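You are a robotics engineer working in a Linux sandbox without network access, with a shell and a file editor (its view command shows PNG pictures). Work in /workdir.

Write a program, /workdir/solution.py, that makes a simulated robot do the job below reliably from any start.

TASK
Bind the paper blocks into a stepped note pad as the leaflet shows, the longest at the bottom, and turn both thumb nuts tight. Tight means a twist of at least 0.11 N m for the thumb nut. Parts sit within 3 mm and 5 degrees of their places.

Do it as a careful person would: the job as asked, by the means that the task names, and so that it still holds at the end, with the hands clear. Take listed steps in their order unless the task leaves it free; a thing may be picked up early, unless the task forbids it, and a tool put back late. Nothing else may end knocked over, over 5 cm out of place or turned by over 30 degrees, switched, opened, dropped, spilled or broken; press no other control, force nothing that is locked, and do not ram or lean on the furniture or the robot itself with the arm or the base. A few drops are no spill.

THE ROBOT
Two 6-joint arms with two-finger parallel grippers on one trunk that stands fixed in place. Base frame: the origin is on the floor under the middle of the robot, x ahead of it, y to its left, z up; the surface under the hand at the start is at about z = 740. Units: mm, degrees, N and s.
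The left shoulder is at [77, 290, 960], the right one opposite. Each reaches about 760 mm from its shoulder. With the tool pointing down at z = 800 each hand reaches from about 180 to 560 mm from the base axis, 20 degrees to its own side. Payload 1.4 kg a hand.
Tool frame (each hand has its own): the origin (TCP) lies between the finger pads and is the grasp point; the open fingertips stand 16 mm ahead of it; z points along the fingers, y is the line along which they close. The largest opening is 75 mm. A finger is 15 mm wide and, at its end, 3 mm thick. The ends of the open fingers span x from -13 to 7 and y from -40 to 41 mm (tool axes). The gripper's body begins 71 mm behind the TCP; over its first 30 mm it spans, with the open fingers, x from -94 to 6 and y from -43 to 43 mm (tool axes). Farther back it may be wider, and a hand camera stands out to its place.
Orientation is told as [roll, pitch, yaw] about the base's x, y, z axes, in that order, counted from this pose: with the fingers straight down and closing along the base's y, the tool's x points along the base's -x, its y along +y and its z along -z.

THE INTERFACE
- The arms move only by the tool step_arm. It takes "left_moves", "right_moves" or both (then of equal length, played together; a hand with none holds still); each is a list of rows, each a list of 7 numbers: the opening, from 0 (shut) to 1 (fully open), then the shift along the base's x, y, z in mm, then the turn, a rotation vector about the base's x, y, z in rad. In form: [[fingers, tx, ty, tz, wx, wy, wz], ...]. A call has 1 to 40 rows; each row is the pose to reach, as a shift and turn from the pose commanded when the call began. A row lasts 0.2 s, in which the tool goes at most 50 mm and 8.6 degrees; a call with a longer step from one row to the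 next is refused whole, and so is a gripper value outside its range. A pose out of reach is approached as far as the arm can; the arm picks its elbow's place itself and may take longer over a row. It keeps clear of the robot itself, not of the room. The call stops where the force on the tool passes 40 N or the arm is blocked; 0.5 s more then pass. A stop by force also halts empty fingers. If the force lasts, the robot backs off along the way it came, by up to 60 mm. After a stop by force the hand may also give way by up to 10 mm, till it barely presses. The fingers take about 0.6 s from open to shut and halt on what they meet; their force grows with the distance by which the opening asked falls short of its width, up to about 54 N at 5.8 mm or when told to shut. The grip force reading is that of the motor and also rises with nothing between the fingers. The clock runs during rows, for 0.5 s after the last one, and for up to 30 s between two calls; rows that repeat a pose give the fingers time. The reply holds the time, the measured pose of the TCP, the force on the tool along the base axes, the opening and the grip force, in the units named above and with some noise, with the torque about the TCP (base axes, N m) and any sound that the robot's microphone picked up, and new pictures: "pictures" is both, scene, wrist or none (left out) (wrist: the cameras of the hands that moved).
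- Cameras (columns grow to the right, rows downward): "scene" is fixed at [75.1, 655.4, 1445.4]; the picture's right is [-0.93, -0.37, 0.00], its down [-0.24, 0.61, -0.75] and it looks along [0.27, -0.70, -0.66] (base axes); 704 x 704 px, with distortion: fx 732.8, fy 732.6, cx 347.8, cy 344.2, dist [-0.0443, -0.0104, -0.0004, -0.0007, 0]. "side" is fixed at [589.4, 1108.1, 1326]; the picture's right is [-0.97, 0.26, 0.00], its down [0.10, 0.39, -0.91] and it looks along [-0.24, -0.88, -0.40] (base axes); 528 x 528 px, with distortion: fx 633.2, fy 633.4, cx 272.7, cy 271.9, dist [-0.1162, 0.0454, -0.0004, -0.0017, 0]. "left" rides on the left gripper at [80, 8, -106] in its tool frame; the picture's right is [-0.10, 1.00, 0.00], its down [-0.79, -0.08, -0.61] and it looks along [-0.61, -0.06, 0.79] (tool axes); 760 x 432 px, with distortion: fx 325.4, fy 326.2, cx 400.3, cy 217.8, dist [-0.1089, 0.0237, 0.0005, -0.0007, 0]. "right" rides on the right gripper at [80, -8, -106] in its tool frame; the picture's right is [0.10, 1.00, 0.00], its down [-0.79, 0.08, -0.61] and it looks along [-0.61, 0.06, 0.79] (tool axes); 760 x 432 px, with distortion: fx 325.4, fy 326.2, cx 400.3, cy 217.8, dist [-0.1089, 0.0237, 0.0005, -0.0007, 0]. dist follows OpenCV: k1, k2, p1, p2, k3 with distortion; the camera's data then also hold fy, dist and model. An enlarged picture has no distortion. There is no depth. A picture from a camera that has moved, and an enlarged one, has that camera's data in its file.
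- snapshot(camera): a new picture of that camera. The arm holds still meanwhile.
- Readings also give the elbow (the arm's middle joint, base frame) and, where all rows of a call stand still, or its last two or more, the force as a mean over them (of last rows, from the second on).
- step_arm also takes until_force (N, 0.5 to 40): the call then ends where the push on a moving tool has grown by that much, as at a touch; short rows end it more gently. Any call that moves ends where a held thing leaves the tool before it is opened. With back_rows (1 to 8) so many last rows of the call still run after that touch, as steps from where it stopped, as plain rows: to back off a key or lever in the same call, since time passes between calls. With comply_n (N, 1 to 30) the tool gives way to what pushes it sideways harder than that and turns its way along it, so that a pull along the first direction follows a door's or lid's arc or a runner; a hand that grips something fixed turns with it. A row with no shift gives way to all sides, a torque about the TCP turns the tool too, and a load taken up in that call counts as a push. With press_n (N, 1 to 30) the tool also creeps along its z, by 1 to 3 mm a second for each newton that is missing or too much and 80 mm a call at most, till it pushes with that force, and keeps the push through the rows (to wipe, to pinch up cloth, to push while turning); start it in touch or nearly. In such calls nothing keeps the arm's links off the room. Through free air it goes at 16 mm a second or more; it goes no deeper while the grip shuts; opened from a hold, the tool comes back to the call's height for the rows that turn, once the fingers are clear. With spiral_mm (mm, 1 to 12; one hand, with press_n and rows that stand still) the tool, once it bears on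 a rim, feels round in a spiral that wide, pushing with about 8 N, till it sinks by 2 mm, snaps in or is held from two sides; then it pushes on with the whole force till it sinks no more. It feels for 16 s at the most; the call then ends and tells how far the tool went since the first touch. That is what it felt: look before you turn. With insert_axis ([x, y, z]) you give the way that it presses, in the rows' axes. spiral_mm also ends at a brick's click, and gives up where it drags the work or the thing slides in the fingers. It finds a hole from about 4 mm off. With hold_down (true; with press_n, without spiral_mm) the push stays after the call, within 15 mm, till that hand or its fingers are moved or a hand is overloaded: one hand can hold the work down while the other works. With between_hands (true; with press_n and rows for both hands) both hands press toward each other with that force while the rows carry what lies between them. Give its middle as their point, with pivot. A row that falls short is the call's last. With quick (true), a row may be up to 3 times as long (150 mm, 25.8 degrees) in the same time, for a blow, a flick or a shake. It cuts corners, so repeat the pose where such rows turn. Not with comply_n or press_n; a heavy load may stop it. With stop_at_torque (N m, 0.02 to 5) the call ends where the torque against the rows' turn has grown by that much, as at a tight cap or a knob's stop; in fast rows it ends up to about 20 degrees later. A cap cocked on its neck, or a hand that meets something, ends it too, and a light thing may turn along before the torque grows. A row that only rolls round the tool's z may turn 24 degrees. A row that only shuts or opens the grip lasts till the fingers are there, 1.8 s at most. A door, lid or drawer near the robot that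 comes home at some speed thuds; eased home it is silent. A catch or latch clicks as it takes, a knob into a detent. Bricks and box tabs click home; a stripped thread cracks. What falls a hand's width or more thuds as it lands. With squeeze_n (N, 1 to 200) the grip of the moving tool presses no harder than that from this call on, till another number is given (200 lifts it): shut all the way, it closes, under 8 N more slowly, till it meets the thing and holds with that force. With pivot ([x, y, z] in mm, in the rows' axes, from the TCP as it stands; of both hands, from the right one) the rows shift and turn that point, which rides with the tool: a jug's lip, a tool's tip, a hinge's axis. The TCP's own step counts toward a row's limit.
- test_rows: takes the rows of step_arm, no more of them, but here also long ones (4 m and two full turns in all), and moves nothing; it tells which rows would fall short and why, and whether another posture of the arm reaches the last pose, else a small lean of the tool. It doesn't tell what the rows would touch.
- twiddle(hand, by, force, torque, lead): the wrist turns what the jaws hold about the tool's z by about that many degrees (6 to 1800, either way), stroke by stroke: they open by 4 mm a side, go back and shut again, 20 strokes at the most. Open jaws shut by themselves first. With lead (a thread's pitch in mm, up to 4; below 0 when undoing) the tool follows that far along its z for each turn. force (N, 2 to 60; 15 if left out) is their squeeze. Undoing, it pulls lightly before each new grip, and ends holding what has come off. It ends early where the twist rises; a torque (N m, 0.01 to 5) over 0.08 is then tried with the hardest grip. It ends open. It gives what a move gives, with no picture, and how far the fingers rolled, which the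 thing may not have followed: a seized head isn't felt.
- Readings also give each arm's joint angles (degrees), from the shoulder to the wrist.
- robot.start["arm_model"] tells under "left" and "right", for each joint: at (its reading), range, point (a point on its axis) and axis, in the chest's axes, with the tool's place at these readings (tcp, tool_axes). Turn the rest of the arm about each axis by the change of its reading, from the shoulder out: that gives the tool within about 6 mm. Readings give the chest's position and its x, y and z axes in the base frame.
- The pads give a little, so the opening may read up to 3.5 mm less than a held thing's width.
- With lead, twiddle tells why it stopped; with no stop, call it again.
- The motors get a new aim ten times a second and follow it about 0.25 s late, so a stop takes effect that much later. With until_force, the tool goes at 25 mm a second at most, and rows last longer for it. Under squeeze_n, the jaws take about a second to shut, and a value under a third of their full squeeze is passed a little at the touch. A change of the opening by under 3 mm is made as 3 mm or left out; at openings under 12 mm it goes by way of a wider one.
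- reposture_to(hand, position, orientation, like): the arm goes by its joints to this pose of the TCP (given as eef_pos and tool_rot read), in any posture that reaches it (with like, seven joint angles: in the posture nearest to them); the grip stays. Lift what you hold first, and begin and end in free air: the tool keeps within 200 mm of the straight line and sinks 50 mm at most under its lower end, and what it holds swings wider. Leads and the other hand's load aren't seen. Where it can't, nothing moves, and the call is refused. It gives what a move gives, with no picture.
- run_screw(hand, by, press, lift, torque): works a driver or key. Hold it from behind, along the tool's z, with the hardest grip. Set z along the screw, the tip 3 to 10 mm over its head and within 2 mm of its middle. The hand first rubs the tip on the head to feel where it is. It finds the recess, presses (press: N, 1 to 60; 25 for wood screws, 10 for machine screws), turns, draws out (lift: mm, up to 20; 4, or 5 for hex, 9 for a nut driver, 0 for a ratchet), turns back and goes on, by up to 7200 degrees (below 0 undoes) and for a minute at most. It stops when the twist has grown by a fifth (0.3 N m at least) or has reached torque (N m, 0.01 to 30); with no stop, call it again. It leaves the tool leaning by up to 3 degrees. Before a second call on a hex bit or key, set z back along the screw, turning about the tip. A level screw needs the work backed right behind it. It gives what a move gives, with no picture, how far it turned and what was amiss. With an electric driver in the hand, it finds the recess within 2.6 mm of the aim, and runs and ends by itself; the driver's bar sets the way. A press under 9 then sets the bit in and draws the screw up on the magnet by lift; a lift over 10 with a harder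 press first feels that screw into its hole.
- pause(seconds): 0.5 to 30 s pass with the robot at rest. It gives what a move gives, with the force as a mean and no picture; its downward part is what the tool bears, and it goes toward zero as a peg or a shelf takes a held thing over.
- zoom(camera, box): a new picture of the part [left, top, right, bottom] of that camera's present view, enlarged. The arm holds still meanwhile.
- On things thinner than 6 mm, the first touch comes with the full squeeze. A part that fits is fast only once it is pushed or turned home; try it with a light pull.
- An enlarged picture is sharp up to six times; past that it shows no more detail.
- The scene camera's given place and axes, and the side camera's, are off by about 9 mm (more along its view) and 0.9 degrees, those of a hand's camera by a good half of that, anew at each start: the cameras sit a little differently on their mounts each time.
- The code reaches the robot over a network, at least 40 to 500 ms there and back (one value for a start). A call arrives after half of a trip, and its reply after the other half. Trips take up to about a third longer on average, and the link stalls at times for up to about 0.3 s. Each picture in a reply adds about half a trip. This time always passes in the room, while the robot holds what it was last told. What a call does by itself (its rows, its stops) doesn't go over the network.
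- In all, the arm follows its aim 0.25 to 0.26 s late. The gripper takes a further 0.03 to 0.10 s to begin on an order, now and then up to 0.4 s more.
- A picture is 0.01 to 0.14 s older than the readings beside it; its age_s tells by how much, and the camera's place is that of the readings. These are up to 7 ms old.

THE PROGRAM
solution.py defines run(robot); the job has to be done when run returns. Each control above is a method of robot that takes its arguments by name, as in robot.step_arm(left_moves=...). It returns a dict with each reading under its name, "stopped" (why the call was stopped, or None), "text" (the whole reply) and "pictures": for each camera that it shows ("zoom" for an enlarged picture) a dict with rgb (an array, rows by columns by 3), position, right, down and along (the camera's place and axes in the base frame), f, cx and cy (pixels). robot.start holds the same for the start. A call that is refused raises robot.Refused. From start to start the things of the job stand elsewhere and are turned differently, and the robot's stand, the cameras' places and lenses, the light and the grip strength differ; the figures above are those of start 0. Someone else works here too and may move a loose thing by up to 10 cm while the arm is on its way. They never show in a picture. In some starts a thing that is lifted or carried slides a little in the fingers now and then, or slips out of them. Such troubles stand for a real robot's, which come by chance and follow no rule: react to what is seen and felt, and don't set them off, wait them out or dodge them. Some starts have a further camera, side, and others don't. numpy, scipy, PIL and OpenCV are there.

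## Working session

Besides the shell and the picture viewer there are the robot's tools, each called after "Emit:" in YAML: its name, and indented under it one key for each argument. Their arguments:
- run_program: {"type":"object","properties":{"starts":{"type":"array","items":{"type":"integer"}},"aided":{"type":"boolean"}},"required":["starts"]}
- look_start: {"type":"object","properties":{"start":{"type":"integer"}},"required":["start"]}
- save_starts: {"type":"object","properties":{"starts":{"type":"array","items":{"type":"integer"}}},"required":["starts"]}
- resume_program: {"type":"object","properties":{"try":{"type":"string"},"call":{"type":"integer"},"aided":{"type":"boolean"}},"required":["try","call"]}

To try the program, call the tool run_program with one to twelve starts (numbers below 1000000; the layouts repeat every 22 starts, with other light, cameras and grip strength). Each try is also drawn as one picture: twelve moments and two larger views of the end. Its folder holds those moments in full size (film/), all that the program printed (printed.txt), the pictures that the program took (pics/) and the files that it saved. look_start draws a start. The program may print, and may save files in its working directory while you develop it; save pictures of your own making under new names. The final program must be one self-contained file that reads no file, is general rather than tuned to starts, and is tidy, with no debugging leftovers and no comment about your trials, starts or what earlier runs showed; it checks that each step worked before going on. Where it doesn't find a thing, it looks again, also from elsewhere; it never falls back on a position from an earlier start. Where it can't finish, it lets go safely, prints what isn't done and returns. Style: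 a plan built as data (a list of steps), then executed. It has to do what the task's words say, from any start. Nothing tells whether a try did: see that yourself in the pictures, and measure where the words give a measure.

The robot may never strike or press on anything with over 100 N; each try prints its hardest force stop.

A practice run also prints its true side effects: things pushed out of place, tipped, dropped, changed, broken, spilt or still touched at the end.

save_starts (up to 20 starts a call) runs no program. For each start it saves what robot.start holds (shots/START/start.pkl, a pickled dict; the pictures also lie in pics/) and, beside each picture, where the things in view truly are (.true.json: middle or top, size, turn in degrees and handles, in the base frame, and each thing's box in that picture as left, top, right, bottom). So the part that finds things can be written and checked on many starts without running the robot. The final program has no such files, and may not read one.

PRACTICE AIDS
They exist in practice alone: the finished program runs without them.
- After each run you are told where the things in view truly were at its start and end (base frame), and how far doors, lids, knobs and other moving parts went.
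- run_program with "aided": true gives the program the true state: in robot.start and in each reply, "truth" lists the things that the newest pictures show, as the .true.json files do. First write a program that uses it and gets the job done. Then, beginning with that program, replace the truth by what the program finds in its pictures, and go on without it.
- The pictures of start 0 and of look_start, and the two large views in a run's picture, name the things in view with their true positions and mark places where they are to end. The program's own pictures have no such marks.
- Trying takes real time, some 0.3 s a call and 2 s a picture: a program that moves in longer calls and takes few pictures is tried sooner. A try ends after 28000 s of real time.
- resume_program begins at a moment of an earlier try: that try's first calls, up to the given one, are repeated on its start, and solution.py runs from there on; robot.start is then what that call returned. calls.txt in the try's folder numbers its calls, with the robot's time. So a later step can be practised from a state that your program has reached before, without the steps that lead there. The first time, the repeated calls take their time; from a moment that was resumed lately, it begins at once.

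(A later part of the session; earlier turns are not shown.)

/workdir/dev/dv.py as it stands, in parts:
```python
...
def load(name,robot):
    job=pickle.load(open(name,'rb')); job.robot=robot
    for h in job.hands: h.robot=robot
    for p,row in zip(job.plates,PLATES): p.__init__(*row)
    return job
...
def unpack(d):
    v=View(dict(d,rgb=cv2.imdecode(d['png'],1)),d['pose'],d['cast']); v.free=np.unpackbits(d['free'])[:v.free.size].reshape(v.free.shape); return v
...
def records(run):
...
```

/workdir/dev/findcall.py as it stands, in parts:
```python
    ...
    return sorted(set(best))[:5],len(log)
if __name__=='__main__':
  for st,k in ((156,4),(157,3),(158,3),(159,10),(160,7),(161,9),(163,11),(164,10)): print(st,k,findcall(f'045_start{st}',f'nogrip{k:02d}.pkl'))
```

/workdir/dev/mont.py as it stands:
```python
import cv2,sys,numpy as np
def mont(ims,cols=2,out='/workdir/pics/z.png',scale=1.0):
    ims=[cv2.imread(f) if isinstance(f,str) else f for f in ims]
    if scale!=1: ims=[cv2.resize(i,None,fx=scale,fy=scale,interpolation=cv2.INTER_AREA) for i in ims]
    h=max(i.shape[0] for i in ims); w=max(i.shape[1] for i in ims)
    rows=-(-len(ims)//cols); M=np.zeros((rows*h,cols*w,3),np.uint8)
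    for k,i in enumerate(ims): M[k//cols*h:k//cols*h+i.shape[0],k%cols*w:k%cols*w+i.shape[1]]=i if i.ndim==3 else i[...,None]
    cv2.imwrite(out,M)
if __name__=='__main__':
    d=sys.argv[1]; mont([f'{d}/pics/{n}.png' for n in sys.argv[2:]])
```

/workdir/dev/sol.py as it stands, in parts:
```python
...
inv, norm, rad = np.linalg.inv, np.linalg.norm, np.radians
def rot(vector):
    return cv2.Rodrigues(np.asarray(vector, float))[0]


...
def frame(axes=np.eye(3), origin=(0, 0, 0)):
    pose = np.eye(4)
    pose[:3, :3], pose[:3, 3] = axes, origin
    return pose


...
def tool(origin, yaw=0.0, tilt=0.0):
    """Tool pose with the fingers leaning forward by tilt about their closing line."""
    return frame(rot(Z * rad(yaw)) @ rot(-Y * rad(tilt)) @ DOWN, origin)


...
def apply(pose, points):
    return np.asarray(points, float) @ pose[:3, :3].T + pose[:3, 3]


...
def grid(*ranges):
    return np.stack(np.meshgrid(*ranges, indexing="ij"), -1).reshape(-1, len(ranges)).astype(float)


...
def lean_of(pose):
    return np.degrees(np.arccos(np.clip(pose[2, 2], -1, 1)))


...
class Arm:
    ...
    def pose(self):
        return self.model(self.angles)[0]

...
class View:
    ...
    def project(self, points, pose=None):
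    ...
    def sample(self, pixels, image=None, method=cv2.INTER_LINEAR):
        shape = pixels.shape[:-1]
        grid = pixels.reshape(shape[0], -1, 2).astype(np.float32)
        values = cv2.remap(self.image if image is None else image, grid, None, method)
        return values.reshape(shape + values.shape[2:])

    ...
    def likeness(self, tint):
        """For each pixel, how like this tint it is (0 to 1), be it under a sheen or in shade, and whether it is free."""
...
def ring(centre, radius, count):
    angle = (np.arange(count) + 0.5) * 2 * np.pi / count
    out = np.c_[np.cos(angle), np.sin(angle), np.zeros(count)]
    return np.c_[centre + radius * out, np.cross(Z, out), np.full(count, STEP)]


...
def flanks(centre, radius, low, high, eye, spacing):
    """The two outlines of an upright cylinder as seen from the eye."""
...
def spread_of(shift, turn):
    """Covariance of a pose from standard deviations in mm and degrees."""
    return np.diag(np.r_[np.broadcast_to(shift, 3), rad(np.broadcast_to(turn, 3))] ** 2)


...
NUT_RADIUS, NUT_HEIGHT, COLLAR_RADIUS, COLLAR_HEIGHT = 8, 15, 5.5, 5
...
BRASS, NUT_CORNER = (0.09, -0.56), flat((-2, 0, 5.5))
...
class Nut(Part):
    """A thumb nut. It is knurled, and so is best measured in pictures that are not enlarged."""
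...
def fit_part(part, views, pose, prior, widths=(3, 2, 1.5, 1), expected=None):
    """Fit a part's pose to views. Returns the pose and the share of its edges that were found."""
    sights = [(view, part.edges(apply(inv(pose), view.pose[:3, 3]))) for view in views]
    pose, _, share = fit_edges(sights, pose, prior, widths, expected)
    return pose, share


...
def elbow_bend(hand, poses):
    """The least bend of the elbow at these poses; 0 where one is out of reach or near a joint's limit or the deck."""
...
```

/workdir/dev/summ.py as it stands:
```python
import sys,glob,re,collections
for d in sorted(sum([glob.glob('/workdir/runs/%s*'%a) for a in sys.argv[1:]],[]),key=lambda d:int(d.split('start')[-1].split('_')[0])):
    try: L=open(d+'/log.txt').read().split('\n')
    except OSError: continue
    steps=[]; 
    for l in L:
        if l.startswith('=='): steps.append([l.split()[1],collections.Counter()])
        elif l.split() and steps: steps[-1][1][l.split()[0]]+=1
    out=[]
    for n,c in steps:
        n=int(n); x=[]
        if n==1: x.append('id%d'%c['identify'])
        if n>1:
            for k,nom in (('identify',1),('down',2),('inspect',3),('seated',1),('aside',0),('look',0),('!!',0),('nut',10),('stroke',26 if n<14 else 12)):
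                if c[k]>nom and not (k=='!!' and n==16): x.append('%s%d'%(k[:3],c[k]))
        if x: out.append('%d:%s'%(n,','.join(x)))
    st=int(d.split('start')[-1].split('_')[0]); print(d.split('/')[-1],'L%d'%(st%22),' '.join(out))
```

Emit:
run_program:
  starts: [177,178,179,180,181,182,183,184,185,186,187,188]

```text
start 177: the program ran to its end; ended at 1269 s after 694 calls; force stops 0; side effects: none; picture: runs/053_start177/film.png
truly, at the start (base frame, mm): purple paper block middle [522.0, 113.0, 755.0], turned -89.0 degrees; blue paper block middle [526.0, -175.0, 755.0], turned -91.0 degrees; teal paper block middle [530.0, -95.0, 755.0], turned -89.0 degrees; green paper block middle [534.0, 196.0, 755.0], turned -91.0 degrees; yellow paper block middle [538.0, -259.0, 755.0], turned -89.0 degrees; orange paper block middle [385.0, 115.0, 755.0], turned -91.0 degrees; red paper block middle [389.0, -176.0, 755.0], turned -89.0 degrees; pink paper block middle [551.0, 287.0, 755.0], turned -91.0 degrees; front cover middle [397.0, 196.0, 755.0], turned -89.0 degrees; binding bar middle [361.0, -16.0, 742.0], turned -143.0 degrees; thumb nut middle [315.0, 48.0, 747.0], turned -88.0 degrees; thumb nut middle [301.0, -56.0, 747.0], turned -61.0 degrees; back board middle [493.0, 10.0, 763.0], turned -90.0 degrees; green tape roll middle [455.0, 400.0, 747.0], turned -90.0 degrees; leaflet middle [691.0, 10.0, 873.0], turned -90.0 degrees; blue tape roll middle [390.0, 475.0, 747.0], turned -90.0 degrees
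truly, at the end (base frame, mm): purple paper block middle [496.0, 9.0, 749.0], turned -89.0 degrees; blue paper block middle [499.0, 9.0, 752.0], turned -89.0 degrees; teal paper block middle [503.0, 9.0, 755.0], turned -89.0 degrees; green paper block middle [507.0, 11.0, 758.0], turned -90.0 degrees; yellow paper block middle [511.0, 11.0, 761.0], turned -89.0 degrees; orange paper block middle [515.0, 10.0, 764.0], turned -89.0 degrees; red paper block middle [520.0, 11.0, 767.0], turned -89.0 degrees; pink paper block middle [524.0, 11.0, 770.0], turned -89.0 degrees; front cover middle [528.0, 11.0, 773.0], turned -89.0 degrees; binding bar middle [553.0, 12.0, 776.0], turned 90.0 degrees; thumb nut middle [552.0, 31.0, 786.0], turned -178.0 degrees; thumb nut middle [552.0, -9.0, 786.0], turned -75.0 degrees
done

start 178: the program ran to its end; ended at 1681 s after 736 calls; force stops 0; side effects: none; picture: runs/053_start178/film.png
truly, at the start (base frame, mm): purple paper block middle [522.0, 63.0, 755.0], turned -89.0 degrees; blue paper block middle [526.0, -225.0, 755.0], turned -91.0 degrees; teal paper block middle [530.0, -145.0, 755.0], turned -89.0 degrees; green paper block middle [534.0, 146.0, 755.0], turned -91.0 degrees; yellow paper block middle [538.0, -309.0, 755.0], turned -89.0 degrees; orange paper block middle [385.0, 65.0, 755.0], turned -91.0 degrees; red paper block middle [389.0, -226.0, 755.0], turned -89.0 degrees; pink paper block middle [552.0, 235.0, 755.0], turned -92.0 degrees; front cover middle [397.0, 146.0, 755.0], turned -89.0 degrees; binding bar middle [340.0, -136.0, 750.0], turned -25.0 degrees; thumb nut middle [381.0, -38.0, 747.0], turned -160.0 degrees; thumb nut middle [337.0, -37.0,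 747.0], turned 76.0 degrees; blue tape roll middle [390.0, 425.0, 747.0], turned -90.0 degrees; yellow tape roll middle [395.0, 515.0, 747.0], turned -90.0 degrees; wooden core middle [479.0, 422.0, 761.0], turned -90.0 degrees; wooden core middle [479.0, 498.0, 761.0], turned -90.0 degrees
truly, at the end (base frame, mm): purple paper block middle [496.0, -40.0, 749.0], turned -89.0 degrees; blue paper block middle [499.0, -40.0, 752.0], turned -89.0 degrees; teal paper block middle [503.0, -40.0, 755.0], turned -89.0 degrees; green paper block middle [508.0, -40.0, 758.0], turned -90.0 degrees; yellow paper block middle [511.0, -40.0, 761.0], turned -90.0 degrees; orange paper block middle [516.0, -40.0, 764.0], turned -90.0 degrees; red paper block middle [519.0, -40.0, 767.0], turned -90.0 degrees; pink paper block middle [524.0, -39.0, 770.0], turned -89.0 degrees; front cover middle [528.0, -39.0, 773.0], turned -90.0 degrees; binding bar middle [551.0, -39.0, 776.0], turned -90.0 degrees; thumb nut middle [552.0, -59.0, 786.0], turned 157.0 degrees; thumb nut middle [552.0, -19.0, 786.0], turned 32.0 degrees
done

start 179: the program ran to its end; ended at 1256 s after 691 calls; force stops 0; side effects: none; picture: runs/053_start179/film.png
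truly, at the start (base frame, mm): purple paper block middle [555.0, -253.0, 755.0], turned -134.0 degrees; blue paper block middle [354.0, -460.0, 755.0], turned -136.0 degrees; teal paper block middle [414.0, -406.0, 755.0], turned -134.0 degrees; green paper block middle [623.0, -203.0, 755.0], turned -136.0 degrees; yellow paper block middle [314.0, -537.0, 755.0], turned -134.0 degrees; orange paper block middle [460.0, -156.0, 755.0], turned -136.0 degrees; red paper block middle [257.0, -364.0, 755.0], turned -134.0 degrees; pink paper block middle [689.0, -156.0, 755.0], turned -135.0 degrees; front cover middle [525.0, -107.0, 755.0], turned -134.0 degrees; binding bar middle [357.0, -278.0, 742.0], turned 134.0 degrees; thumb nut middle [389.0, -191.0, 747.0], turned 49.0 degrees; thumb nut middle [294.0, -224.0, 747.0], turned -163.0 degrees; back board middle [462.0, -306.0, 763.0], turned -135.0 degrees; leaflet middle [602.0, -446.0, 873.0], turned -135.0 degrees
truly, at the end (base frame, mm): purple paper block middle [464.0, -308.0, 749.0], turned -135.0 degrees; blue paper block middle [467.0, -311.0, 752.0], turned -135.0 degrees; teal paper block middle [470.0, -313.0, 755.0], turned -135.0 degrees; green paper block middle [473.0, -316.0, 758.0], turned -135.0 degrees; yellow paper block middle [475.0, -319.0, 761.0], turned -135.0 degrees; orange paper block middle [478.0, -322.0, 764.0], turned -135.0 degrees; red paper block middle [481.0, -325.0, 767.0], turned -135.0 degrees; pink paper block middle [485.0, -327.0, 770.0], turned -135.0 degrees; front cover middle [487.0, -330.0, 773.0], turned -135.0 degrees; binding bar middle [505.0, -347.0, 776.0], turned 44.0 degrees; thumb nut middle [518.0, -333.0, 786.0], turned 21.0 degrees; thumb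 nut middle [490.0, -361.0, 786.0], turned 172.0 degrees
done

start 180: the program ran to its end; ended at 1374 s after 739 calls; force stops 0; side effects: none; picture: runs/053_start180/film.png
truly, at the start (base frame, mm): purple paper block middle [572.0, 163.0, 755.0], turned -89.0 degrees; blue paper block middle [573.0, -128.0, 755.0], turned -96.0 degrees; teal paper block middle [580.0, -45.0, 755.0], turned -89.0 degrees; green paper block middle [584.0, 246.0, 755.0], turned -91.0 degrees; yellow paper block middle [588.0, -209.0, 755.0], turned -89.0 degrees; orange paper block middle [435.0, 165.0, 755.0], turned -91.0 degrees; red paper block middle [440.0, -139.0, 755.0], turned -92.0 degrees; pink paper block middle [600.0, 328.0, 755.0], turned -91.0 degrees; front cover middle [447.0, 301.0, 755.0], turned -87.0 degrees; binding bar middle [424.0, 107.0, 750.0], turned 107.0 degrees; thumb nut middle [391.0, 23.0, 747.0], turned -63.0 degrees; thumb nut middle [362.0, 70.0, 747.0], turned 60.0 degrees; back board middle [543.0, 60.0, 763.0], turned -90.0 degrees; green tape roll middle [505.0, 450.0, 747.0], turned -90.0 degrees
truly, at the end (base frame, mm): purple paper block middle [545.0, 60.0, 749.0], turned -90.0 degrees; blue paper block middle [550.0, 60.0, 752.0], turned -89.0 degrees; teal paper block middle [554.0, 60.0, 755.0], turned -90.0 degrees; green paper block middle [557.0, 60.0, 758.0], turned -90.0 degrees; yellow paper block middle [561.0, 60.0, 761.0], turned -90.0 degrees; orange paper block middle [565.0, 60.0, 764.0], turned -90.0 degrees; red paper block middle [570.0, 60.0, 767.0], turned -90.0 degrees; pink paper block middle [574.0, 60.0, 770.0], turned -90.0 degrees; front cover middle [578.0, 61.0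, 773.0], turned -90.0 degrees; binding bar middle [602.0, 61.0, 776.0], turned 90.0 degrees; thumb nut middle [601.0, 81.0, 786.0], turned -152.0 degrees; thumb nut middle [602.0, 41.0, 786.0], turned -32.0 degrees
done

start 181: the program ran to its end; ended at 1418 s after 750 calls; force stops 0; side effects: none; picture: runs/053_start181/film.png
truly, at the start (base frame, mm): purple paper block middle [572.0, 163.0, 755.0], turned -89.0 degrees; blue paper block middle [571.0, -124.0, 755.0], turned -93.0 degrees; teal paper block middle [580.0, -45.0, 755.0], turned -89.0 degrees; green paper block middle [570.0, 250.0, 755.0], turned -90.0 degrees; yellow paper block middle [588.0, -209.0, 755.0], turned -89.0 degrees; orange paper block middle [434.0, 169.0, 755.0], turned -90.0 degrees; red paper block middle [439.0, -126.0, 755.0], turned -89.0 degrees; pink paper block middle [600.0, 328.0, 755.0], turned -91.0 degrees; front cover middle [447.0, 246.0, 755.0], turned -89.0 degrees; binding bar middle [395.0, 12.0, 742.0], turned -147.0 degrees; thumb nut middle [395.0, 70.0, 747.0], turned 33.0 degrees; thumb nut middle [361.0, 114.0, 747.0], turned -17.0 degrees; back board middle [543.0, 60.0, 763.0], turned -90.0 degrees; green tape roll middle [505.0, 450.0, 747.0], turned -90.0 degrees; blue tape roll middle [440.0, 525.0, 747.0], turned -90.0 degrees; wooden core middle [529.0, 522.0, 761.0], turned -90.0 degrees
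truly, at the end (base frame, mm): purple paper block middle [546.0, 60.0, 749.0], turned -90.0 degrees; blue paper block middle [550.0, 60.0, 752.0], turned -89.0 degrees; teal paper block middle [553.0, 61.0, 755.0], turned -90.0 degrees; green paper block middle [557.0, 61.0, 758.0], turned -90.0 degrees; yellow paper block middle [562.0, 61.0, 761.0], turned -90.0 degrees; orange paper block middle [565.0, 61.0, 764.0], turned -90.0 degrees; red paper block middle [570.0, 61.0, 767.0], turned -90.0 degrees; pink paper block middle [574.0, 61.0, 770.0], turned -90.0 degrees; front cover middle [578.0, 61.0, 773.0], turned -90.0 degrees; binding bar middle [602.0, 61.0, 776.0], turned -90.0 degrees; thumb nut middle [601.0, 81.0, 786.0], turned -55.0 degrees; thumb nut middle [602.0, 41.0, 786.0], turned -98.0 degrees
done

start 182: the program ran to its end; ended at 1464 s after 754 calls; force stops 0; side effects: none; picture: runs/053_start182/film.png
truly, at the start (base frame, mm): purple paper block middle [572.0, 163.0, 755.0], turned -89.0 degrees; blue paper block middle [576.0, -125.0, 755.0], turned -91.0 degrees; teal paper block middle [580.0, -45.0, 755.0], turned -89.0 degrees; green paper block middle [584.0, 246.0, 755.0], turned -91.0 degrees; yellow paper block middle [588.0, -209.0, 755.0], turned -89.0 degrees; orange paper block middle [435.0, 165.0, 755.0], turned -91.0 degrees; red paper block middle [439.0, -126.0, 755.0], turned -89.0 degrees; pink paper block middle [600.0, 328.0, 755.0], turned -91.0 degrees; front cover middle [447.0, 246.0, 755.0], turned -89.0 degrees; binding bar middle [405.0, -193.0, 754.0], turned -2.0 degrees; thumb nut middle [389.0, 91.0, 747.0], turned -117.0 degrees; thumb nut middle [377.0, 27.0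, 747.0], turned 143.0 degrees; back board middle [543.0, 60.0, 763.0], turned -90.0 degrees; green tape roll middle [505.0, 450.0, 747.0], turned -90.0 degrees; blue tape roll middle [440.0, 525.0, 747.0], turned -90.0 degrees; red tape roll middle [602.0, 450.0, 747.0], turned -90.0 degrees
truly, at the end (base frame, mm): purple paper block middle [546.0, 60.0, 749.0], turned -90.0 degrees; blue paper block middle [550.0, 60.0, 752.0], turned -89.0 degrees; teal paper block middle [554.0, 60.0, 755.0], turned -89.0 degrees; green paper block middle [557.0, 60.0, 758.0], turned -89.0 degrees; yellow paper block middle [562.0, 61.0, 761.0], turned -89.0 degrees; orange paper block middle [565.0, 61.0, 764.0], turned -89.0 degrees; red paper block middle [570.0, 61.0, 767.0], turned -89.0 degrees; pink paper block middle [574.0, 61.0, 770.0], turned -90.0 degrees; front cover middle [578.0, 61.0, 773.0], turned -90.0 degrees; binding bar middle [602.0, 62.0, 776.0], turned 90.0 degrees; thumb nut middle [602.0, 41.0, 786.0], turned 149.0 degrees; thumb nut middle [601.0, 81.0, 786.0], turned 43.0 degrees
done

start 183: the program ran to its end; ended at 1507 s after 693 calls; force stops 0; side effects: none; picture: runs/053_start183/film.png
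truly, at the start (base frame, mm): purple paper block middle [522.0, 163.0, 755.0], turned -89.0 degrees; blue paper block middle [526.0, -125.0, 755.0], turned -91.0 degrees; teal paper block middle [530.0, -45.0, 755.0], turned -89.0 degrees; green paper block middle [534.0, 246.0, 755.0], turned -91.0 degrees; yellow paper block middle [538.0, -209.0, 755.0], turned -89.0 degrees; orange paper block middle [385.0, 165.0, 755.0], turned -91.0 degrees; red paper block middle [389.0, -126.0, 755.0], turned -89.0 degrees; pink paper block middle [550.0, 328.0, 755.0], turned -91.0 degrees; front cover middle [397.0, 246.0, 755.0], turned -89.0 degrees; binding bar middle [439.0, -166.0, 752.0], turned -120.0 degrees; thumb nut middle [364.0, 37.0, 747.0], turned -18.0 degrees; thumb nut middle [363.0, 77.0, 747.0], turned -178.0 degrees; back board middle [493.0, 60.0, 763.0], turned -90.0 degrees; green tape roll middle [455.0, 450.0, 747.0], turned -90.0 degrees; leaflet middle [691.0, 73.0, 873.0], turned -90.0 degrees
truly, at the end (base frame, mm): purple paper block middle [496.0, 60.0, 749.0], turned -89.0 degrees; blue paper block middle [500.0, 60.0, 752.0], turned -89.0 degrees; teal paper block middle [503.0, 60.0, 755.0], turned -89.0 degrees; green paper block middle [507.0, 61.0, 758.0], turned -89.0 degrees; yellow paper block middle [511.0, 60.0, 761.0], turned -90.0 degrees; orange paper block middle [515.0, 60.0, 764.0], turned -89.0 degrees; red paper block middle [520.0, 60.0, 767.0], turned -89.0 degrees; pink paper block middle [524.0, 60.0, 770.0], turned -90.0 degrees; front cover middle [528.0, 61.0, 773.0], turned -90.0 degrees; binding bar middle [552.0, 61.0, 776.0], turned -90.0 degrees; thumb nut middle [551.0, 81.0, 786.0], turned -106.0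 degrees; thumb nut middle [552.0, 41.0, 786.0], turned 93.0 degrees
done

start 184: the program ran to its end; ended at 1243 s after 677 calls; force stops 0; side effects: none; picture: runs/053_start184/film.png
truly, at the start (base frame, mm): purple paper block middle [520.0, 166.0, 755.0], turned -87.0 degrees; blue paper block middle [526.0, -125.0, 755.0], turned -91.0 degrees; teal paper block middle [530.0, -45.0, 755.0], turned -89.0 degrees; green paper block middle [534.0, 246.0, 755.0], turned -91.0 degrees; yellow paper block middle [543.0, -207.0, 755.0], turned -85.0 degrees; orange paper block middle [385.0, 165.0, 755.0], turned -91.0 degrees; red paper block middle [389.0, -126.0, 755.0], turned -89.0 degrees; pink paper block middle [550.0, 328.0, 755.0], turned -91.0 degrees; front cover middle [396.0, 257.0, 755.0], turned -88.0 degrees; binding bar middle [386.0, -196.0, 746.0], turned -98.0 degrees; thumb nut middle [310.0, 39.0, 747.0], turned -78.0 degrees; thumb nut middle [372.0, 98.0, 747.0], turned -163.0 degrees; back board middle [493.0, 60.0, 763.0], turned -90.0 degrees; green tape roll middle [455.0, 450.0, 747.0], turned -90.0 degrees; leaflet middle [691.0, 60.0, 873.0], turned -90.0 degrees; blue tape roll middle [390.0, 525.0, 747.0], turned -90.0 degrees
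truly, at the end (base frame, mm): purple paper block middle [495.0, 60.0, 749.0], turned -89.0 degrees; blue paper block middle [499.0, 60.0, 752.0], turned -89.0 degrees; teal paper block middle [504.0, 60.0, 755.0], turned -89.0 degrees; green paper block middle [507.0, 60.0, 758.0], turned -89.0 degrees; yellow paper block middle [512.0, 60.0, 761.0], turned -89.0 degrees; orange paper block middle [515.0, 60.0, 764.0], turned -89.0 degrees; red paper block middle [520.0, 60.0, 767.0], turned -89.0 degrees; pink paper block middle [524.0, 60.0, 770.0], turned -89.0 degrees; front cover middle [528.0, 61.0, 773.0], turned -90.0 degrees; binding bar middle [552.0, 61.0, 776.0], turned -90.0 degrees; thumb nut middle [552.0, 41.0, 786.0], turned -138.0 degrees; thumb nut middle [551.0, 81.0, 786.0], turned 105.0 degrees
done

start 185: the program ran to its end; ended at 1386 s after 713 calls; force stops 0; side effects: none; picture: runs/053_start185/film.png
truly, at the start (base frame, mm): purple paper block middle [522.0, 163.0, 755.0], turned -89.0 degrees; blue paper block middle [526.0, -125.0, 755.0], turned -91.0 degrees; teal paper block middle [530.0, -45.0, 755.0], turned -89.0 degrees; green paper block middle [534.0, 246.0, 755.0], turned -91.0 degrees; yellow paper block middle [538.0, -209.0, 755.0], turned -89.0 degrees; orange paper block middle [385.0, 165.0, 755.0], turned -91.0 degrees; red paper block middle [392.0, -135.0, 755.0], turned -89.0 degrees; pink paper block middle [550.0, 328.0, 755.0], turned -91.0 degrees; front cover middle [397.0, 246.0, 755.0], turned -89.0 degrees; binding bar middle [500.0, -168.0, 754.0], turned -1.0 degrees; thumb nut middle [385.0, 84.0, 747.0], turned -143.0 degrees; thumb nut middle [329.0, 48.0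, 747.0], turned 58.0 degrees; back board middle [493.0, 60.0, 763.0], turned -90.0 degrees; leaflet middle [691.0, 60.0, 873.0], turned -90.0 degrees; green tape roll middle [455.0, 450.0, 747.0], turned -90.0 degrees
truly, at the end (base frame, mm): purple paper block middle [496.0, 61.0, 749.0], turned -90.0 degrees; blue paper block middle [500.0, 60.0, 752.0], turned -89.0 degrees; teal paper block middle [504.0, 61.0, 755.0], turned -89.0 degrees; green paper block middle [508.0, 61.0, 758.0], turned -90.0 degrees; yellow paper block middle [512.0, 61.0, 761.0], turned -89.0 degrees; orange paper block middle [516.0, 60.0, 764.0], turned -90.0 degrees; red paper block middle [520.0, 60.0, 767.0], turned -90.0 degrees; pink paper block middle [524.0, 60.0, 770.0], turned -90.0 degrees; front cover middle [528.0, 61.0, 773.0], turned -90.0 degrees; binding bar middle [552.0, 61.0, 776.0], turned -90.0 degrees; thumb nut middle [552.0, 81.0, 786.0], turned 124.0 degrees; thumb nut middle [552.0, 41.0, 786.0], turned -37.0 degrees
done

start 186: the program ran to its end; ended at 1550 s after 766 calls; force stops 0; side effects: none; picture: runs/053_start186/film.png
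truly, at the start (base frame, mm): purple paper block middle [572.0, 113.0, 755.0], turned -89.0 degrees; blue paper block middle [569.0, -179.0, 755.0], turned -94.0 degrees; teal paper block middle [580.0, -95.0, 755.0], turned -89.0 degrees; green paper block middle [584.0, 196.0, 755.0], turned -91.0 degrees; yellow paper block middle [588.0, -259.0, 755.0], turned -89.0 degrees; orange paper block middle [435.0, 115.0, 755.0], turned -91.0 degrees; red paper block middle [439.0, -176.0, 755.0], turned -89.0 degrees; pink paper block middle [600.0, 278.0, 755.0], turned -91.0 degrees; front cover middle [447.0, 196.0, 755.0], turned -89.0 degrees; binding bar middle [501.0, -370.0, 742.0], turned 144.0 degrees; thumb nut middle [358.0, -92.0, 747.0], turned -88.0 degrees; thumb nut middle [385.0, -35.0, 747.0], turned -89.0 degrees; back board middle [543.0, 10.0, 763.0], turned -90.0 degrees; green tape roll middle [505.0, 400.0, 747.0], turned -90.0 degrees
truly, at the end (base frame, mm): purple paper block middle [546.0, 11.0, 749.0], turned -90.0 degrees; blue paper block middle [550.0, 11.0, 752.0], turned -90.0 degrees; teal paper block middle [554.0, 11.0, 755.0], turned -90.0 degrees; green paper block middle [557.0, 11.0, 758.0], turned -90.0 degrees; yellow paper block middle [562.0, 11.0, 761.0], turned -90.0 degrees; orange paper block middle [566.0, 10.0, 764.0], turned -90.0 degrees; red paper block middle [570.0, 11.0, 767.0], turned -90.0 degrees; pink paper block middle [574.0, 11.0, 770.0], turned -90.0 degrees; front cover middle [578.0, 11.0, 773.0], turned -90.0 degrees; binding bar middle [602.0, 11.0, 776.0], turned 90.0 degrees; thumb nut middle [602.0, -9.0, 786.0], turned -127.0 degrees; thumb nut middle [602.0, 31.0, 786.0], turned 121.0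 degrees
done

start 187: the program ran to its end; ended at 1340 s after 721 calls; force stops 0; side effects: none; picture: runs/053_start187/film.png
truly, at the start (base frame, mm): purple paper block middle [522.0, 63.0, 755.0], turned -89.0 degrees; blue paper block middle [526.0, -225.0, 755.0], turned -91.0 degrees; teal paper block middle [530.0, -145.0, 755.0], turned -89.0 degrees; green paper block middle [534.0, 146.0, 755.0], turned -91.0 degrees; yellow paper block middle [538.0, -309.0, 755.0], turned -89.0 degrees; orange paper block middle [385.0, 65.0, 755.0], turned -91.0 degrees; red paper block middle [389.0, -226.0, 755.0], turned -89.0 degrees; pink paper block middle [550.0, 228.0, 755.0], turned -91.0 degrees; front cover middle [397.0, 146.0, 755.0], turned -89.0 degrees; binding bar middle [535.0, -358.0, 752.0], turned -127.0 degrees; thumb nut middle [469.0, 14.0, 747.0], turned -5.0 degrees; thumb nut middle [358.0, -24.0, 747.0], turned -31.0 degrees; yellow tape roll middle [395.0, 515.0, 747.0], turned -90.0 degrees; blue tape roll middle [390.0, 425.0, 747.0], turned -90.0 degrees; wooden core middle [479.0, 498.0, 761.0], turned -90.0 degrees; wooden core middle [479.0, 422.0, 761.0], turned -90.0 degrees
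truly, at the end (base frame, mm): purple paper block middle [496.0, -39.0, 749.0], turned -90.0 degrees; blue paper block middle [500.0, -39.0, 752.0], turned -90.0 degrees; teal paper block middle [503.0, -39.0, 755.0], turned -90.0 degrees; green paper block middle [508.0, -39.0, 758.0], turned -90.0 degrees; yellow paper block middle [512.0, -40.0, 761.0], turned -90.0 degrees; orange paper block middle [516.0, -40.0, 764.0], turned -90.0 degrees; red paper block middle [520.0, -39.0, 767.0], turned -90.0 degrees; pink paper block middle [524.0, -39.0, 770.0], turned -90.0 degrees; front cover middle [528.0, -38.0, 773.0], turned -90.0 degrees; binding bar middle [552.0, -39.0, 776.0], turned -90.0 degrees; thumb nut middle [552.0, -59.0, 786.0], turned -121.0 degrees; thumb nut middle [551.0, -19.0, 786.0], turned -77.0 degrees
done

start 188: the program ran to its end; ended at 1323 s after 744 calls; force stops 0; side effects: none; picture: runs/053_start188/film.png
truly, at the start (base frame, mm): purple paper block middle [522.0, 113.0, 755.0], turned -89.0 degrees; blue paper block middle [526.0, -175.0, 755.0], turned -91.0 degrees; teal paper block middle [530.0, -95.0, 755.0], turned -89.0 degrees; green paper block middle [534.0, 196.0, 755.0], turned -91.0 degrees; yellow paper block middle [538.0, -259.0, 755.0], turned -89.0 degrees; orange paper block middle [385.0, 115.0, 755.0], turned -91.0 degrees; red paper block middle [390.0, -170.0, 755.0], turned -90.0 degrees; pink paper block middle [551.0, 273.0, 755.0], turned -91.0 degrees; front cover middle [397.0, 196.0, 755.0], turned -89.0 degrees; binding bar middle [493.0, -72.0, 759.0], turned 117.0 degrees; thumb nut middle [328.0, -38.0, 747.0], turned -79.0 degrees; thumb nut middle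 [379.0, -28.0, 747.0], turned 140.0 degrees; yellow tape roll middle [395.0, 565.0, 747.0], turned -90.0 degrees; blue tape roll middle [390.0, 475.0, 747.0], turned -90.0 degrees; wooden core middle [479.0, 548.0, 761.0], turned -90.0 degrees; wooden core middle [479.0, 472.0, 761.0], turned -90.0 degrees
truly, at the end (base frame, mm): purple paper block middle [496.0, 11.0, 749.0], turned -90.0 degrees; blue paper block middle [500.0, 10.0, 752.0], turned -90.0 degrees; teal paper block middle [504.0, 10.0, 755.0], turned -90.0 degrees; green paper block middle [508.0, 10.0, 758.0], turned -90.0 degrees; yellow paper block middle [512.0, 10.0, 761.0], turned -91.0 degrees; orange paper block middle [516.0, 10.0, 764.0], turned -91.0 degrees; red paper block middle [520.0, 11.0, 767.0], turned -91.0 degrees; pink paper block middle [524.0, 11.0, 770.0], turned -90.0 degrees; front cover middle [528.0, 11.0, 773.0], turned -90.0 degrees; binding bar middle [552.0, 11.0, 776.0], turned 89.0 degrees; thumb nut middle [552.0, -10.0, 786.0], turned -105.0 degrees; thumb nut middle [551.0, 30.0, 786.0], turned 37.0 degrees
done
```

```bash
cd /workdir/dev; python3 summ.py 053; grep -a '!!' ../runs/053*/log.txt | grep -av done | cut -c1-200
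```

```text
053_start177 L1 1:id18 13:ide3
053_start178 L2 1:id34 2:ins4 3:ins4 10:ins4
053_start179 L3 1:id16 9:ide2,dow3,ins4,asi1
053_start180 L4 1:id18 7:ide2,ins4,asi1
053_start181 L5 1:id20 3:dow3,ins4 11:ins5
053_start182 L6 1:id20 11:ide3
053_start183 L7 1:id21
053_start184 L8 1:id20
053_start185 L9 1:id18 2:ins5 3:dow3 11:ide2,ins4,asi1
053_start186 L10 1:id17 8:ins4 11:ide2,ins4,asi1 12:ide4
053_start187 L11 1:id18 3:ins4 6:ide3,ins4,asi2 13:ide2,dow4
053_start188 L12 1:id21 3:ide2 4:ide4,dow4,ins4,asi2
```

```bash
cd /workdir/dev
cat > t8.py <<'E'
from dv import *
sol.LOG=lambda *a:None
def edges(self,eye):
    circles=((0,2.3),(0,COLLAR_RADIUS),(COLLAR_HEIGHT,NUT_RADIUS-0.15),(NUT_HEIGHT-1,NUT_RADIUS-0.15),(NUT_HEIGHT,NUT_RADIUS-0.7))
    e=np.vstack([ring(Z*z,r,int(6*r)) for z,r in circles]+[flanks(np.zeros(3),COLLAR_RADIUS,0,COLLAR_HEIGHT,eye,0.7),flanks(np.zeros(3),NUT_RADIUS-0.1,COLLAR_HEIGHT,NUT_HEIGHT-1,eye,1)])
    p=e[:,None,:3]+np.arange(0.5,20,0.5)[:,None]*eye/norm(eye); z=p[...,2]; r=norm(p[...,:2],axis=2)
    return e[~((z>0.1)&(z<14.9)&(r<np.where(z<5.1,5.3,np.minimum(7.7,22.1-z)))).any(1)]
Nut.edges=edges
HULLS=[np.vstack([ring(Z*z,r,16)[:,:3] for z,r in c]) for c in (((0,5.5),(5,5.5)),((5,8),(14,8),(15,7.3)))]
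def iou(view,pose,centre):
    c=view.project(centre); k=norm(view.project(centre+view.pose[:3,0])-c)/2
    like=view.sample(c+k*(grid(range(64),range(64))[:,::-1].reshape(64,64,2)-32),view.likeness(BRASS))[...,0]
    like=np.minimum(like*2,1)
    m=np.zeros((64,64),np.uint8)
    for h in HULLS: cv2.fillConvexPoly(m,cv2.convexHull((((view.project(apply(pose,h))-c)/k+32)*16).astype(np.int32)),1,shift=4)
    return (like*m).sum()/np.maximum(like,m).sum()
TURNS=[('up',np.eye(3)),('inv',rot(X*np.pi))]+[('ly%d'%a,rot(Z*rad(a))@rot(-Y*np.pi/2)) for a in range(0,360,30)]
def go(run,n,r):
    v=unpack(r[4][0]); nut=Nut(); centre=apply(r[5],Z*9); eye=v.pose[:3,3]
    centre=centre+(eye-centre)/(eye-centre)[2]*(r.h-centre[2]) if hasattr(r,'h') else centre
    out=[]
    for name,t in TURNS:
        p=frame(t,centre)@frame(origin=-Z*9); lean=(1,1,0.1) if name in('up','inv') else (10,10,0.1)
        for w in ((4,3,2,1.5,1),(2,1.5,1)):
            p,s=fit_part(nut,[v],p,spread_of(2,lean),w)
        out.append((s+iou(v,p,centre),name,s,iou(v,p,centre),p))
    out.sort(key=lambda o:-o[0])
    print(run,n,' | '.join('%s %.2f %.2f'%o[1:4]+' lean %.0f hd %.0f'%(lean_of(o[4]),np.degrees(np.arctan2(-o[4][1,2],-o[4][0,2]))) for o in out[:3]))
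if __name__=='__main__':
  for st,ns in ((165,(95,96,98,100,103,105,108,109,110,113,116,117,121,124)),(166,(88,89,92,94,96,97,98,99,104,107,110,111,116)),(162,(123,126,127,135,138,132))):
    R={r[1]:r for r in records(f'045_start{st}')}
    for n in ns: go(st,n,R[n])
E
python3 t8.py
```

```text
165 95 up 0.76 0.90 lean 0 hd -19 | ly180 0.66 0.87 lean 71 hd 177 | ly0 0.53 0.86 lean 94 hd -1
165 96 up 0.78 0.82 lean 0 hd -172 | ly180 0.62 0.83 lean 79 hd -176 | inv 0.63 0.75 lean 179 hd -121
165 98 up 0.81 0.79 lean 0 hd 30 | ly210 0.67 0.77 lean 96 hd -161 | ly180 0.65 0.78 lean 98 hd -161
165 100 up 0.79 0.81 lean 0 hd -59 | ly210 0.58 0.79 lean 78 hd -157 | ly60 0.57 0.79 lean 99 hd 40
165 103 inv 0.75 0.70 lean 179 hd 132 | ly150 0.73 0.67 lean 77 hd 148 | ly120 0.71 0.69 lean 78 hd 139
165 105 ly330 0.71 0.66 lean 104 hd -51 | ly60 0.72 0.65 lean 103 hd 58 | ly120 0.73 0.64 lean 75 hd 137
165 108 inv 0.81 0.69 lean 180 hd 88 | up 0.81 0.68 lean 1 hd -33 | ly60 0.73 0.70 lean 99 hd 59
165 109 inv 0.80 0.75 lean 179 hd 141 | ly180 0.70 0.76 lean 101 hd 177 | ly0 0.66 0.77 lean 80 hd 5
165 110 inv 0.81 0.73 lean 180 hd -149 | ly0 0.66 0.73 lean 86 hd 4 | ly180 0.62 0.72 lean 96 hd 176
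165 113 inv 0.70 0.59 lean 179 hd 112 | ly300 0.68 0.60 lean 94 hd -92 | up 0.67 0.58 lean 0 hd -36
165 116 ly60 0.69 0.64 lean 101 hd 64 | ly180 0.67 0.62 lean 70 hd 172 | ly270 0.66 0.62 lean 89 hd -97
165 117 inv 0.83 0.66 lean 180 hd 144 | ly0 0.68 0.66 lean 97 hd 3 | ly180 0.59 0.63 lean 90 hd 175
165 121 inv 0.75 0.58 lean 179 hd 118 | ly60 0.66 0.60 lean 104 hd 62 | ly270 0.68 0.56 lean 87 hd -86
165 124 inv 0.74 0.59 lean 179 hd 118 | up 0.72 0.59 lean 1 hd -37 | ly60 0.68 0.63 lean 103 hd 63
166 88 up 0.71 0.82 lean 1 hd 36 | ly180 0.62 0.82 lean 91 hd 177 | ly0 0.59 0.82 lean 103 hd -7
166 89 up 0.76 0.68 lean 0 hd 29 | ly300 0.61 0.64 lean 84 hd -68 | ly120 0.63 0.62 lean 98 hd 115
166 92 ly0 0.66 0.64 lean 96 hd -3 | ly270 0.66 0.61 lean 86 hd -98 | ly30 0.61 0.65 lean 92 hd 16
166 94 ly0 0.73 0.76 lean 98 hd 0 | ly330 0.73 0.76 lean 98 hd -1 | up 0.66 0.73 lean 0 hd -142
166 96 up 0.83 0.86 lean 1 hd 157 | ly60 0.72 0.82 lean 93 hd 57 | ly300 0.71 0.81 lean 100 hd -73
166 97 ly0 0.82 0.70 lean 93 hd 0 | ly240 0.75 0.72 lean 90 hd -102 | inv 0.75 0.68 lean 180 hd 24
166 98 ly0 0.63 0.74 lean 96 hd 2 | up 0.52 0.78 lean 1 hd -55 | ly210 0.54 0.75 lean 81 hd -170
166 99 ly0 0.72 0.63 lean 95 hd -2 | ly30 0.72 0.62 lean 70 hd 3 | ly330 0.65 0.60 lean 79 hd -16
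166 104 up 0.62 0.73 lean 1 hd 140 | ly330 0.62 0.70 lean 98 hd 1 | ly180 0.60 0.71 lean 76 hd 179
166 107 ly0 0.78 0.73 lean 92 hd -2 | ly330 0.77 0.73 lean 91 hd -3 | ly240 0.77 0.72 lean 93 hd -99
166 110 ly0 0.78 0.73 lean 92 hd -2 | ly330 0.77 0.73 lean 92 hd -6 | ly240 0.76 0.71 lean 84 hd -114
166 111 ly0 0.58 0.75 lean 96 hd 1 | ly210 0.60 0.71 lean 90 hd -172 | ly150 0.60 0.65 lean 90 hd 145
166 116 ly0 0.63 0.70 lean 97 hd -2 | ly30 0.60 0.69 lean 94 hd 7 | ly180 0.59 0.69 lean 76 hd 179
162 123 up 0.76 0.86 lean 0 hd 89 | ly180 0.72 0.84 lean 72 hd -179 | ly150 0.66 0.84 lean 70 hd 164
162 126 ly90 0.71 0.57 lean 81 hd 96 | ly270 0.67 0.57 lean 83 hd -85 | ly0 0.74 0.50 lean 100 hd -4
162 127 ly300 0.70 0.59 lean 111 hd -56 | ly0 0.65 0.52 lean 102 hd -6 | ly120 0.65 0.51 lean 94 hd 133
162 135 ly60 0.74 0.54 lean 84 hd 90 | ly300 0.63 0.59 lean 94 hd -76 | ly90 0.71 0.51 lean 85 hd 91
162 138 ly330 0.66 0.68 lean 87 hd -4 | ly90 0.71 0.59 lean 88 hd 90 | ly0 0.62 0.66 lean 85 hd 0
162 132 up 0.80 0.83 lean 0 hd 114 | ly90 0.65 0.80 lean 77 hd 103 | ly210 0.62 0.80 lean 102 hd -152
```

```bash
cd /workdir/dev; python3 - <<'E'
from dv import *
class R: pass
for st in (165,166,157):
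  job=load(glob.glob(f'../runs/045_start{st}/job02.pkl')[0],R())
  for h in job.hands:
    print(st,h.name,h.low,h.high)
    for x in (-160,-110,0):
        print(x,[[t for t in range(-33,49,3) if elbow_bend(h,[tool((x,0,z),yaw,t)])>30][::1][:1] for z in (15,90) for yaw in (-90,-45,0,45,90)])
E
```

```text
165 left [-148.  -88.    2.  -88.    2. -118.] [173. 118. 175.  88. 178. 118.]
-160 [[-15], [-9], [-18], [-33], [], [-9], [-6], [-12], [-33], []]
-110 [[-6], [0], [-6], [-33], [], [-3], [3], [-3], [-33], []]
0 [[21], [18], [21], [], [], [27], [21], [24], [], []]
165 right [-148.  -88.    2.  -88.    2. -118.] [173. 118. 175.  88. 178. 118.]
-160 [[], [-33], [-30], [-21], [-33], [], [-33], [-24], [-18], [-24]]
-110 [[-33], [-33], [-21], [-15], [-27], [-33], [-33], [-15], [-9], [-18]]
0 [[-33], [-6], [6], [6], [3], [-33], [3], [9], [9], [6]]
166 left [-148.  -88.    2.  -88.    2. -118.] [173. 118. 175.  88. 178. 118.]
-160 [[-24], [-15], [-24], [-33], [], [-15], [-9], [-15], [-33], []]
-110 [[-15], [-9], [-12], [-33], [], [-9], [-3], [-6], [-33], []]
0 [[15], [12], [15], [18], [-33], [18], [15], [18], [39], [-33]]
166 right [-148.  -88.    2.  -88.    2. -118.] [173. 118. 175.  88. 178. 118.]
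-160 [[], [-33], [-30], [-18], [-24], [], [-33], [-24], [-12], [-18]]
-110 [[], [-33], [-18], [-9], [-18], [], [-33], [-12], [-6], [-12]]
0 [[], [6], [12], [12], [9], [], [30], [15], [15], [15]]
157 left [-148.  -88.    2.  -88.    2. -118.] [173. 118. 175.  88. 178. 118.]
-160 [[], [24], [21], [33], [], [], [27], [24], [39], []]
-110 [[], [36], [33], [], [], [], [39], [36], [], []]
0 [[], [], [], [], [], [], [], [], [], []]
157 right [-148.  -88.    2.  -88.    2. -118.] [173. 118. 175.  88. 178. 118.]
-160 [[], [-33], [-33], [-33], [-33], [], [-33], [-33], [-30], [-33]]
-110 [[], [-33], [-33], [-33], [-33], [], [-33], [-33], [-24], [-30]]
0 [[], [-33], [-27], [-18], [-27], [], [-33], [-21], [-12], [-21]]
```

```bash
cd /workdir; ls; ls src dev; wc -l src/*.py; ls runs | tail -15
```

```text
dev
pics
runs
shots
solution.py
src
start0
tab.py
views
dev:
__pycache__
build.py
c1.py
cal.pkl
cal1.py
cal2.py
cal3.py
cam.py
cmp.py
coarse.py
dv.py
e1.py
e2.py
e3.py
e4.py
e5.py
ed.py
edge.py
f1.py
final.py
findcall.py
fing.py
fing2.py
finger.pkl
fr.py
h.py
inj.py
jig.py
k1.py
k2.py
k3.py
k4.py
k5.py
k6.py
k7.py
k8.py
k9.py
kin.py
mont.py
n1.py
n2.py
n3.py
n4.py
p1.py
p2.py
par.pkl
pb.py
q1.py
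q10.py
q11.py
q12.py
q2.py
q3.py
q4.py
q5.py
q6.py
q7.py
q8.py
q9.py
r1.py
res.py
rp.py
s1.py
s2.py
s3.py
s4.py
s5.py
s6.py
slips.py
sol.py
summ.py
t1.py
t2.py
t3.py
t4.py
t5.py
t6.py
t7.py
t8.py
u1.py
u2.py
u3.py
u4.py
u5.py
u6.py
u7.py
u8.py
u9.py
v1.py
wrap.py

src:
a_geom.py
b_arm.py
c_view.py
d_jig.py
e_hand.py
f_parts.py
f_search.py
g_room.py
h_cell.py
i_job.py
   91 src/a_geom.py
  251 src/b_arm.py
  226 src/c_view.py
  114 src/d_jig.py
  121 src/e_hand.py
  124 src/f_parts.py
  132 src/f_search.py
  130 src/g_room.py
  147 src/h_cell.py
  362 src/i_job.py
 1698 total
051_start161
052_start176
052_start189
053_start177
053_start178
053_start179
053_start180
053_start181
053_start182
053_start183
053_start184
053_start185
053_start186
053_start187
053_start188
```

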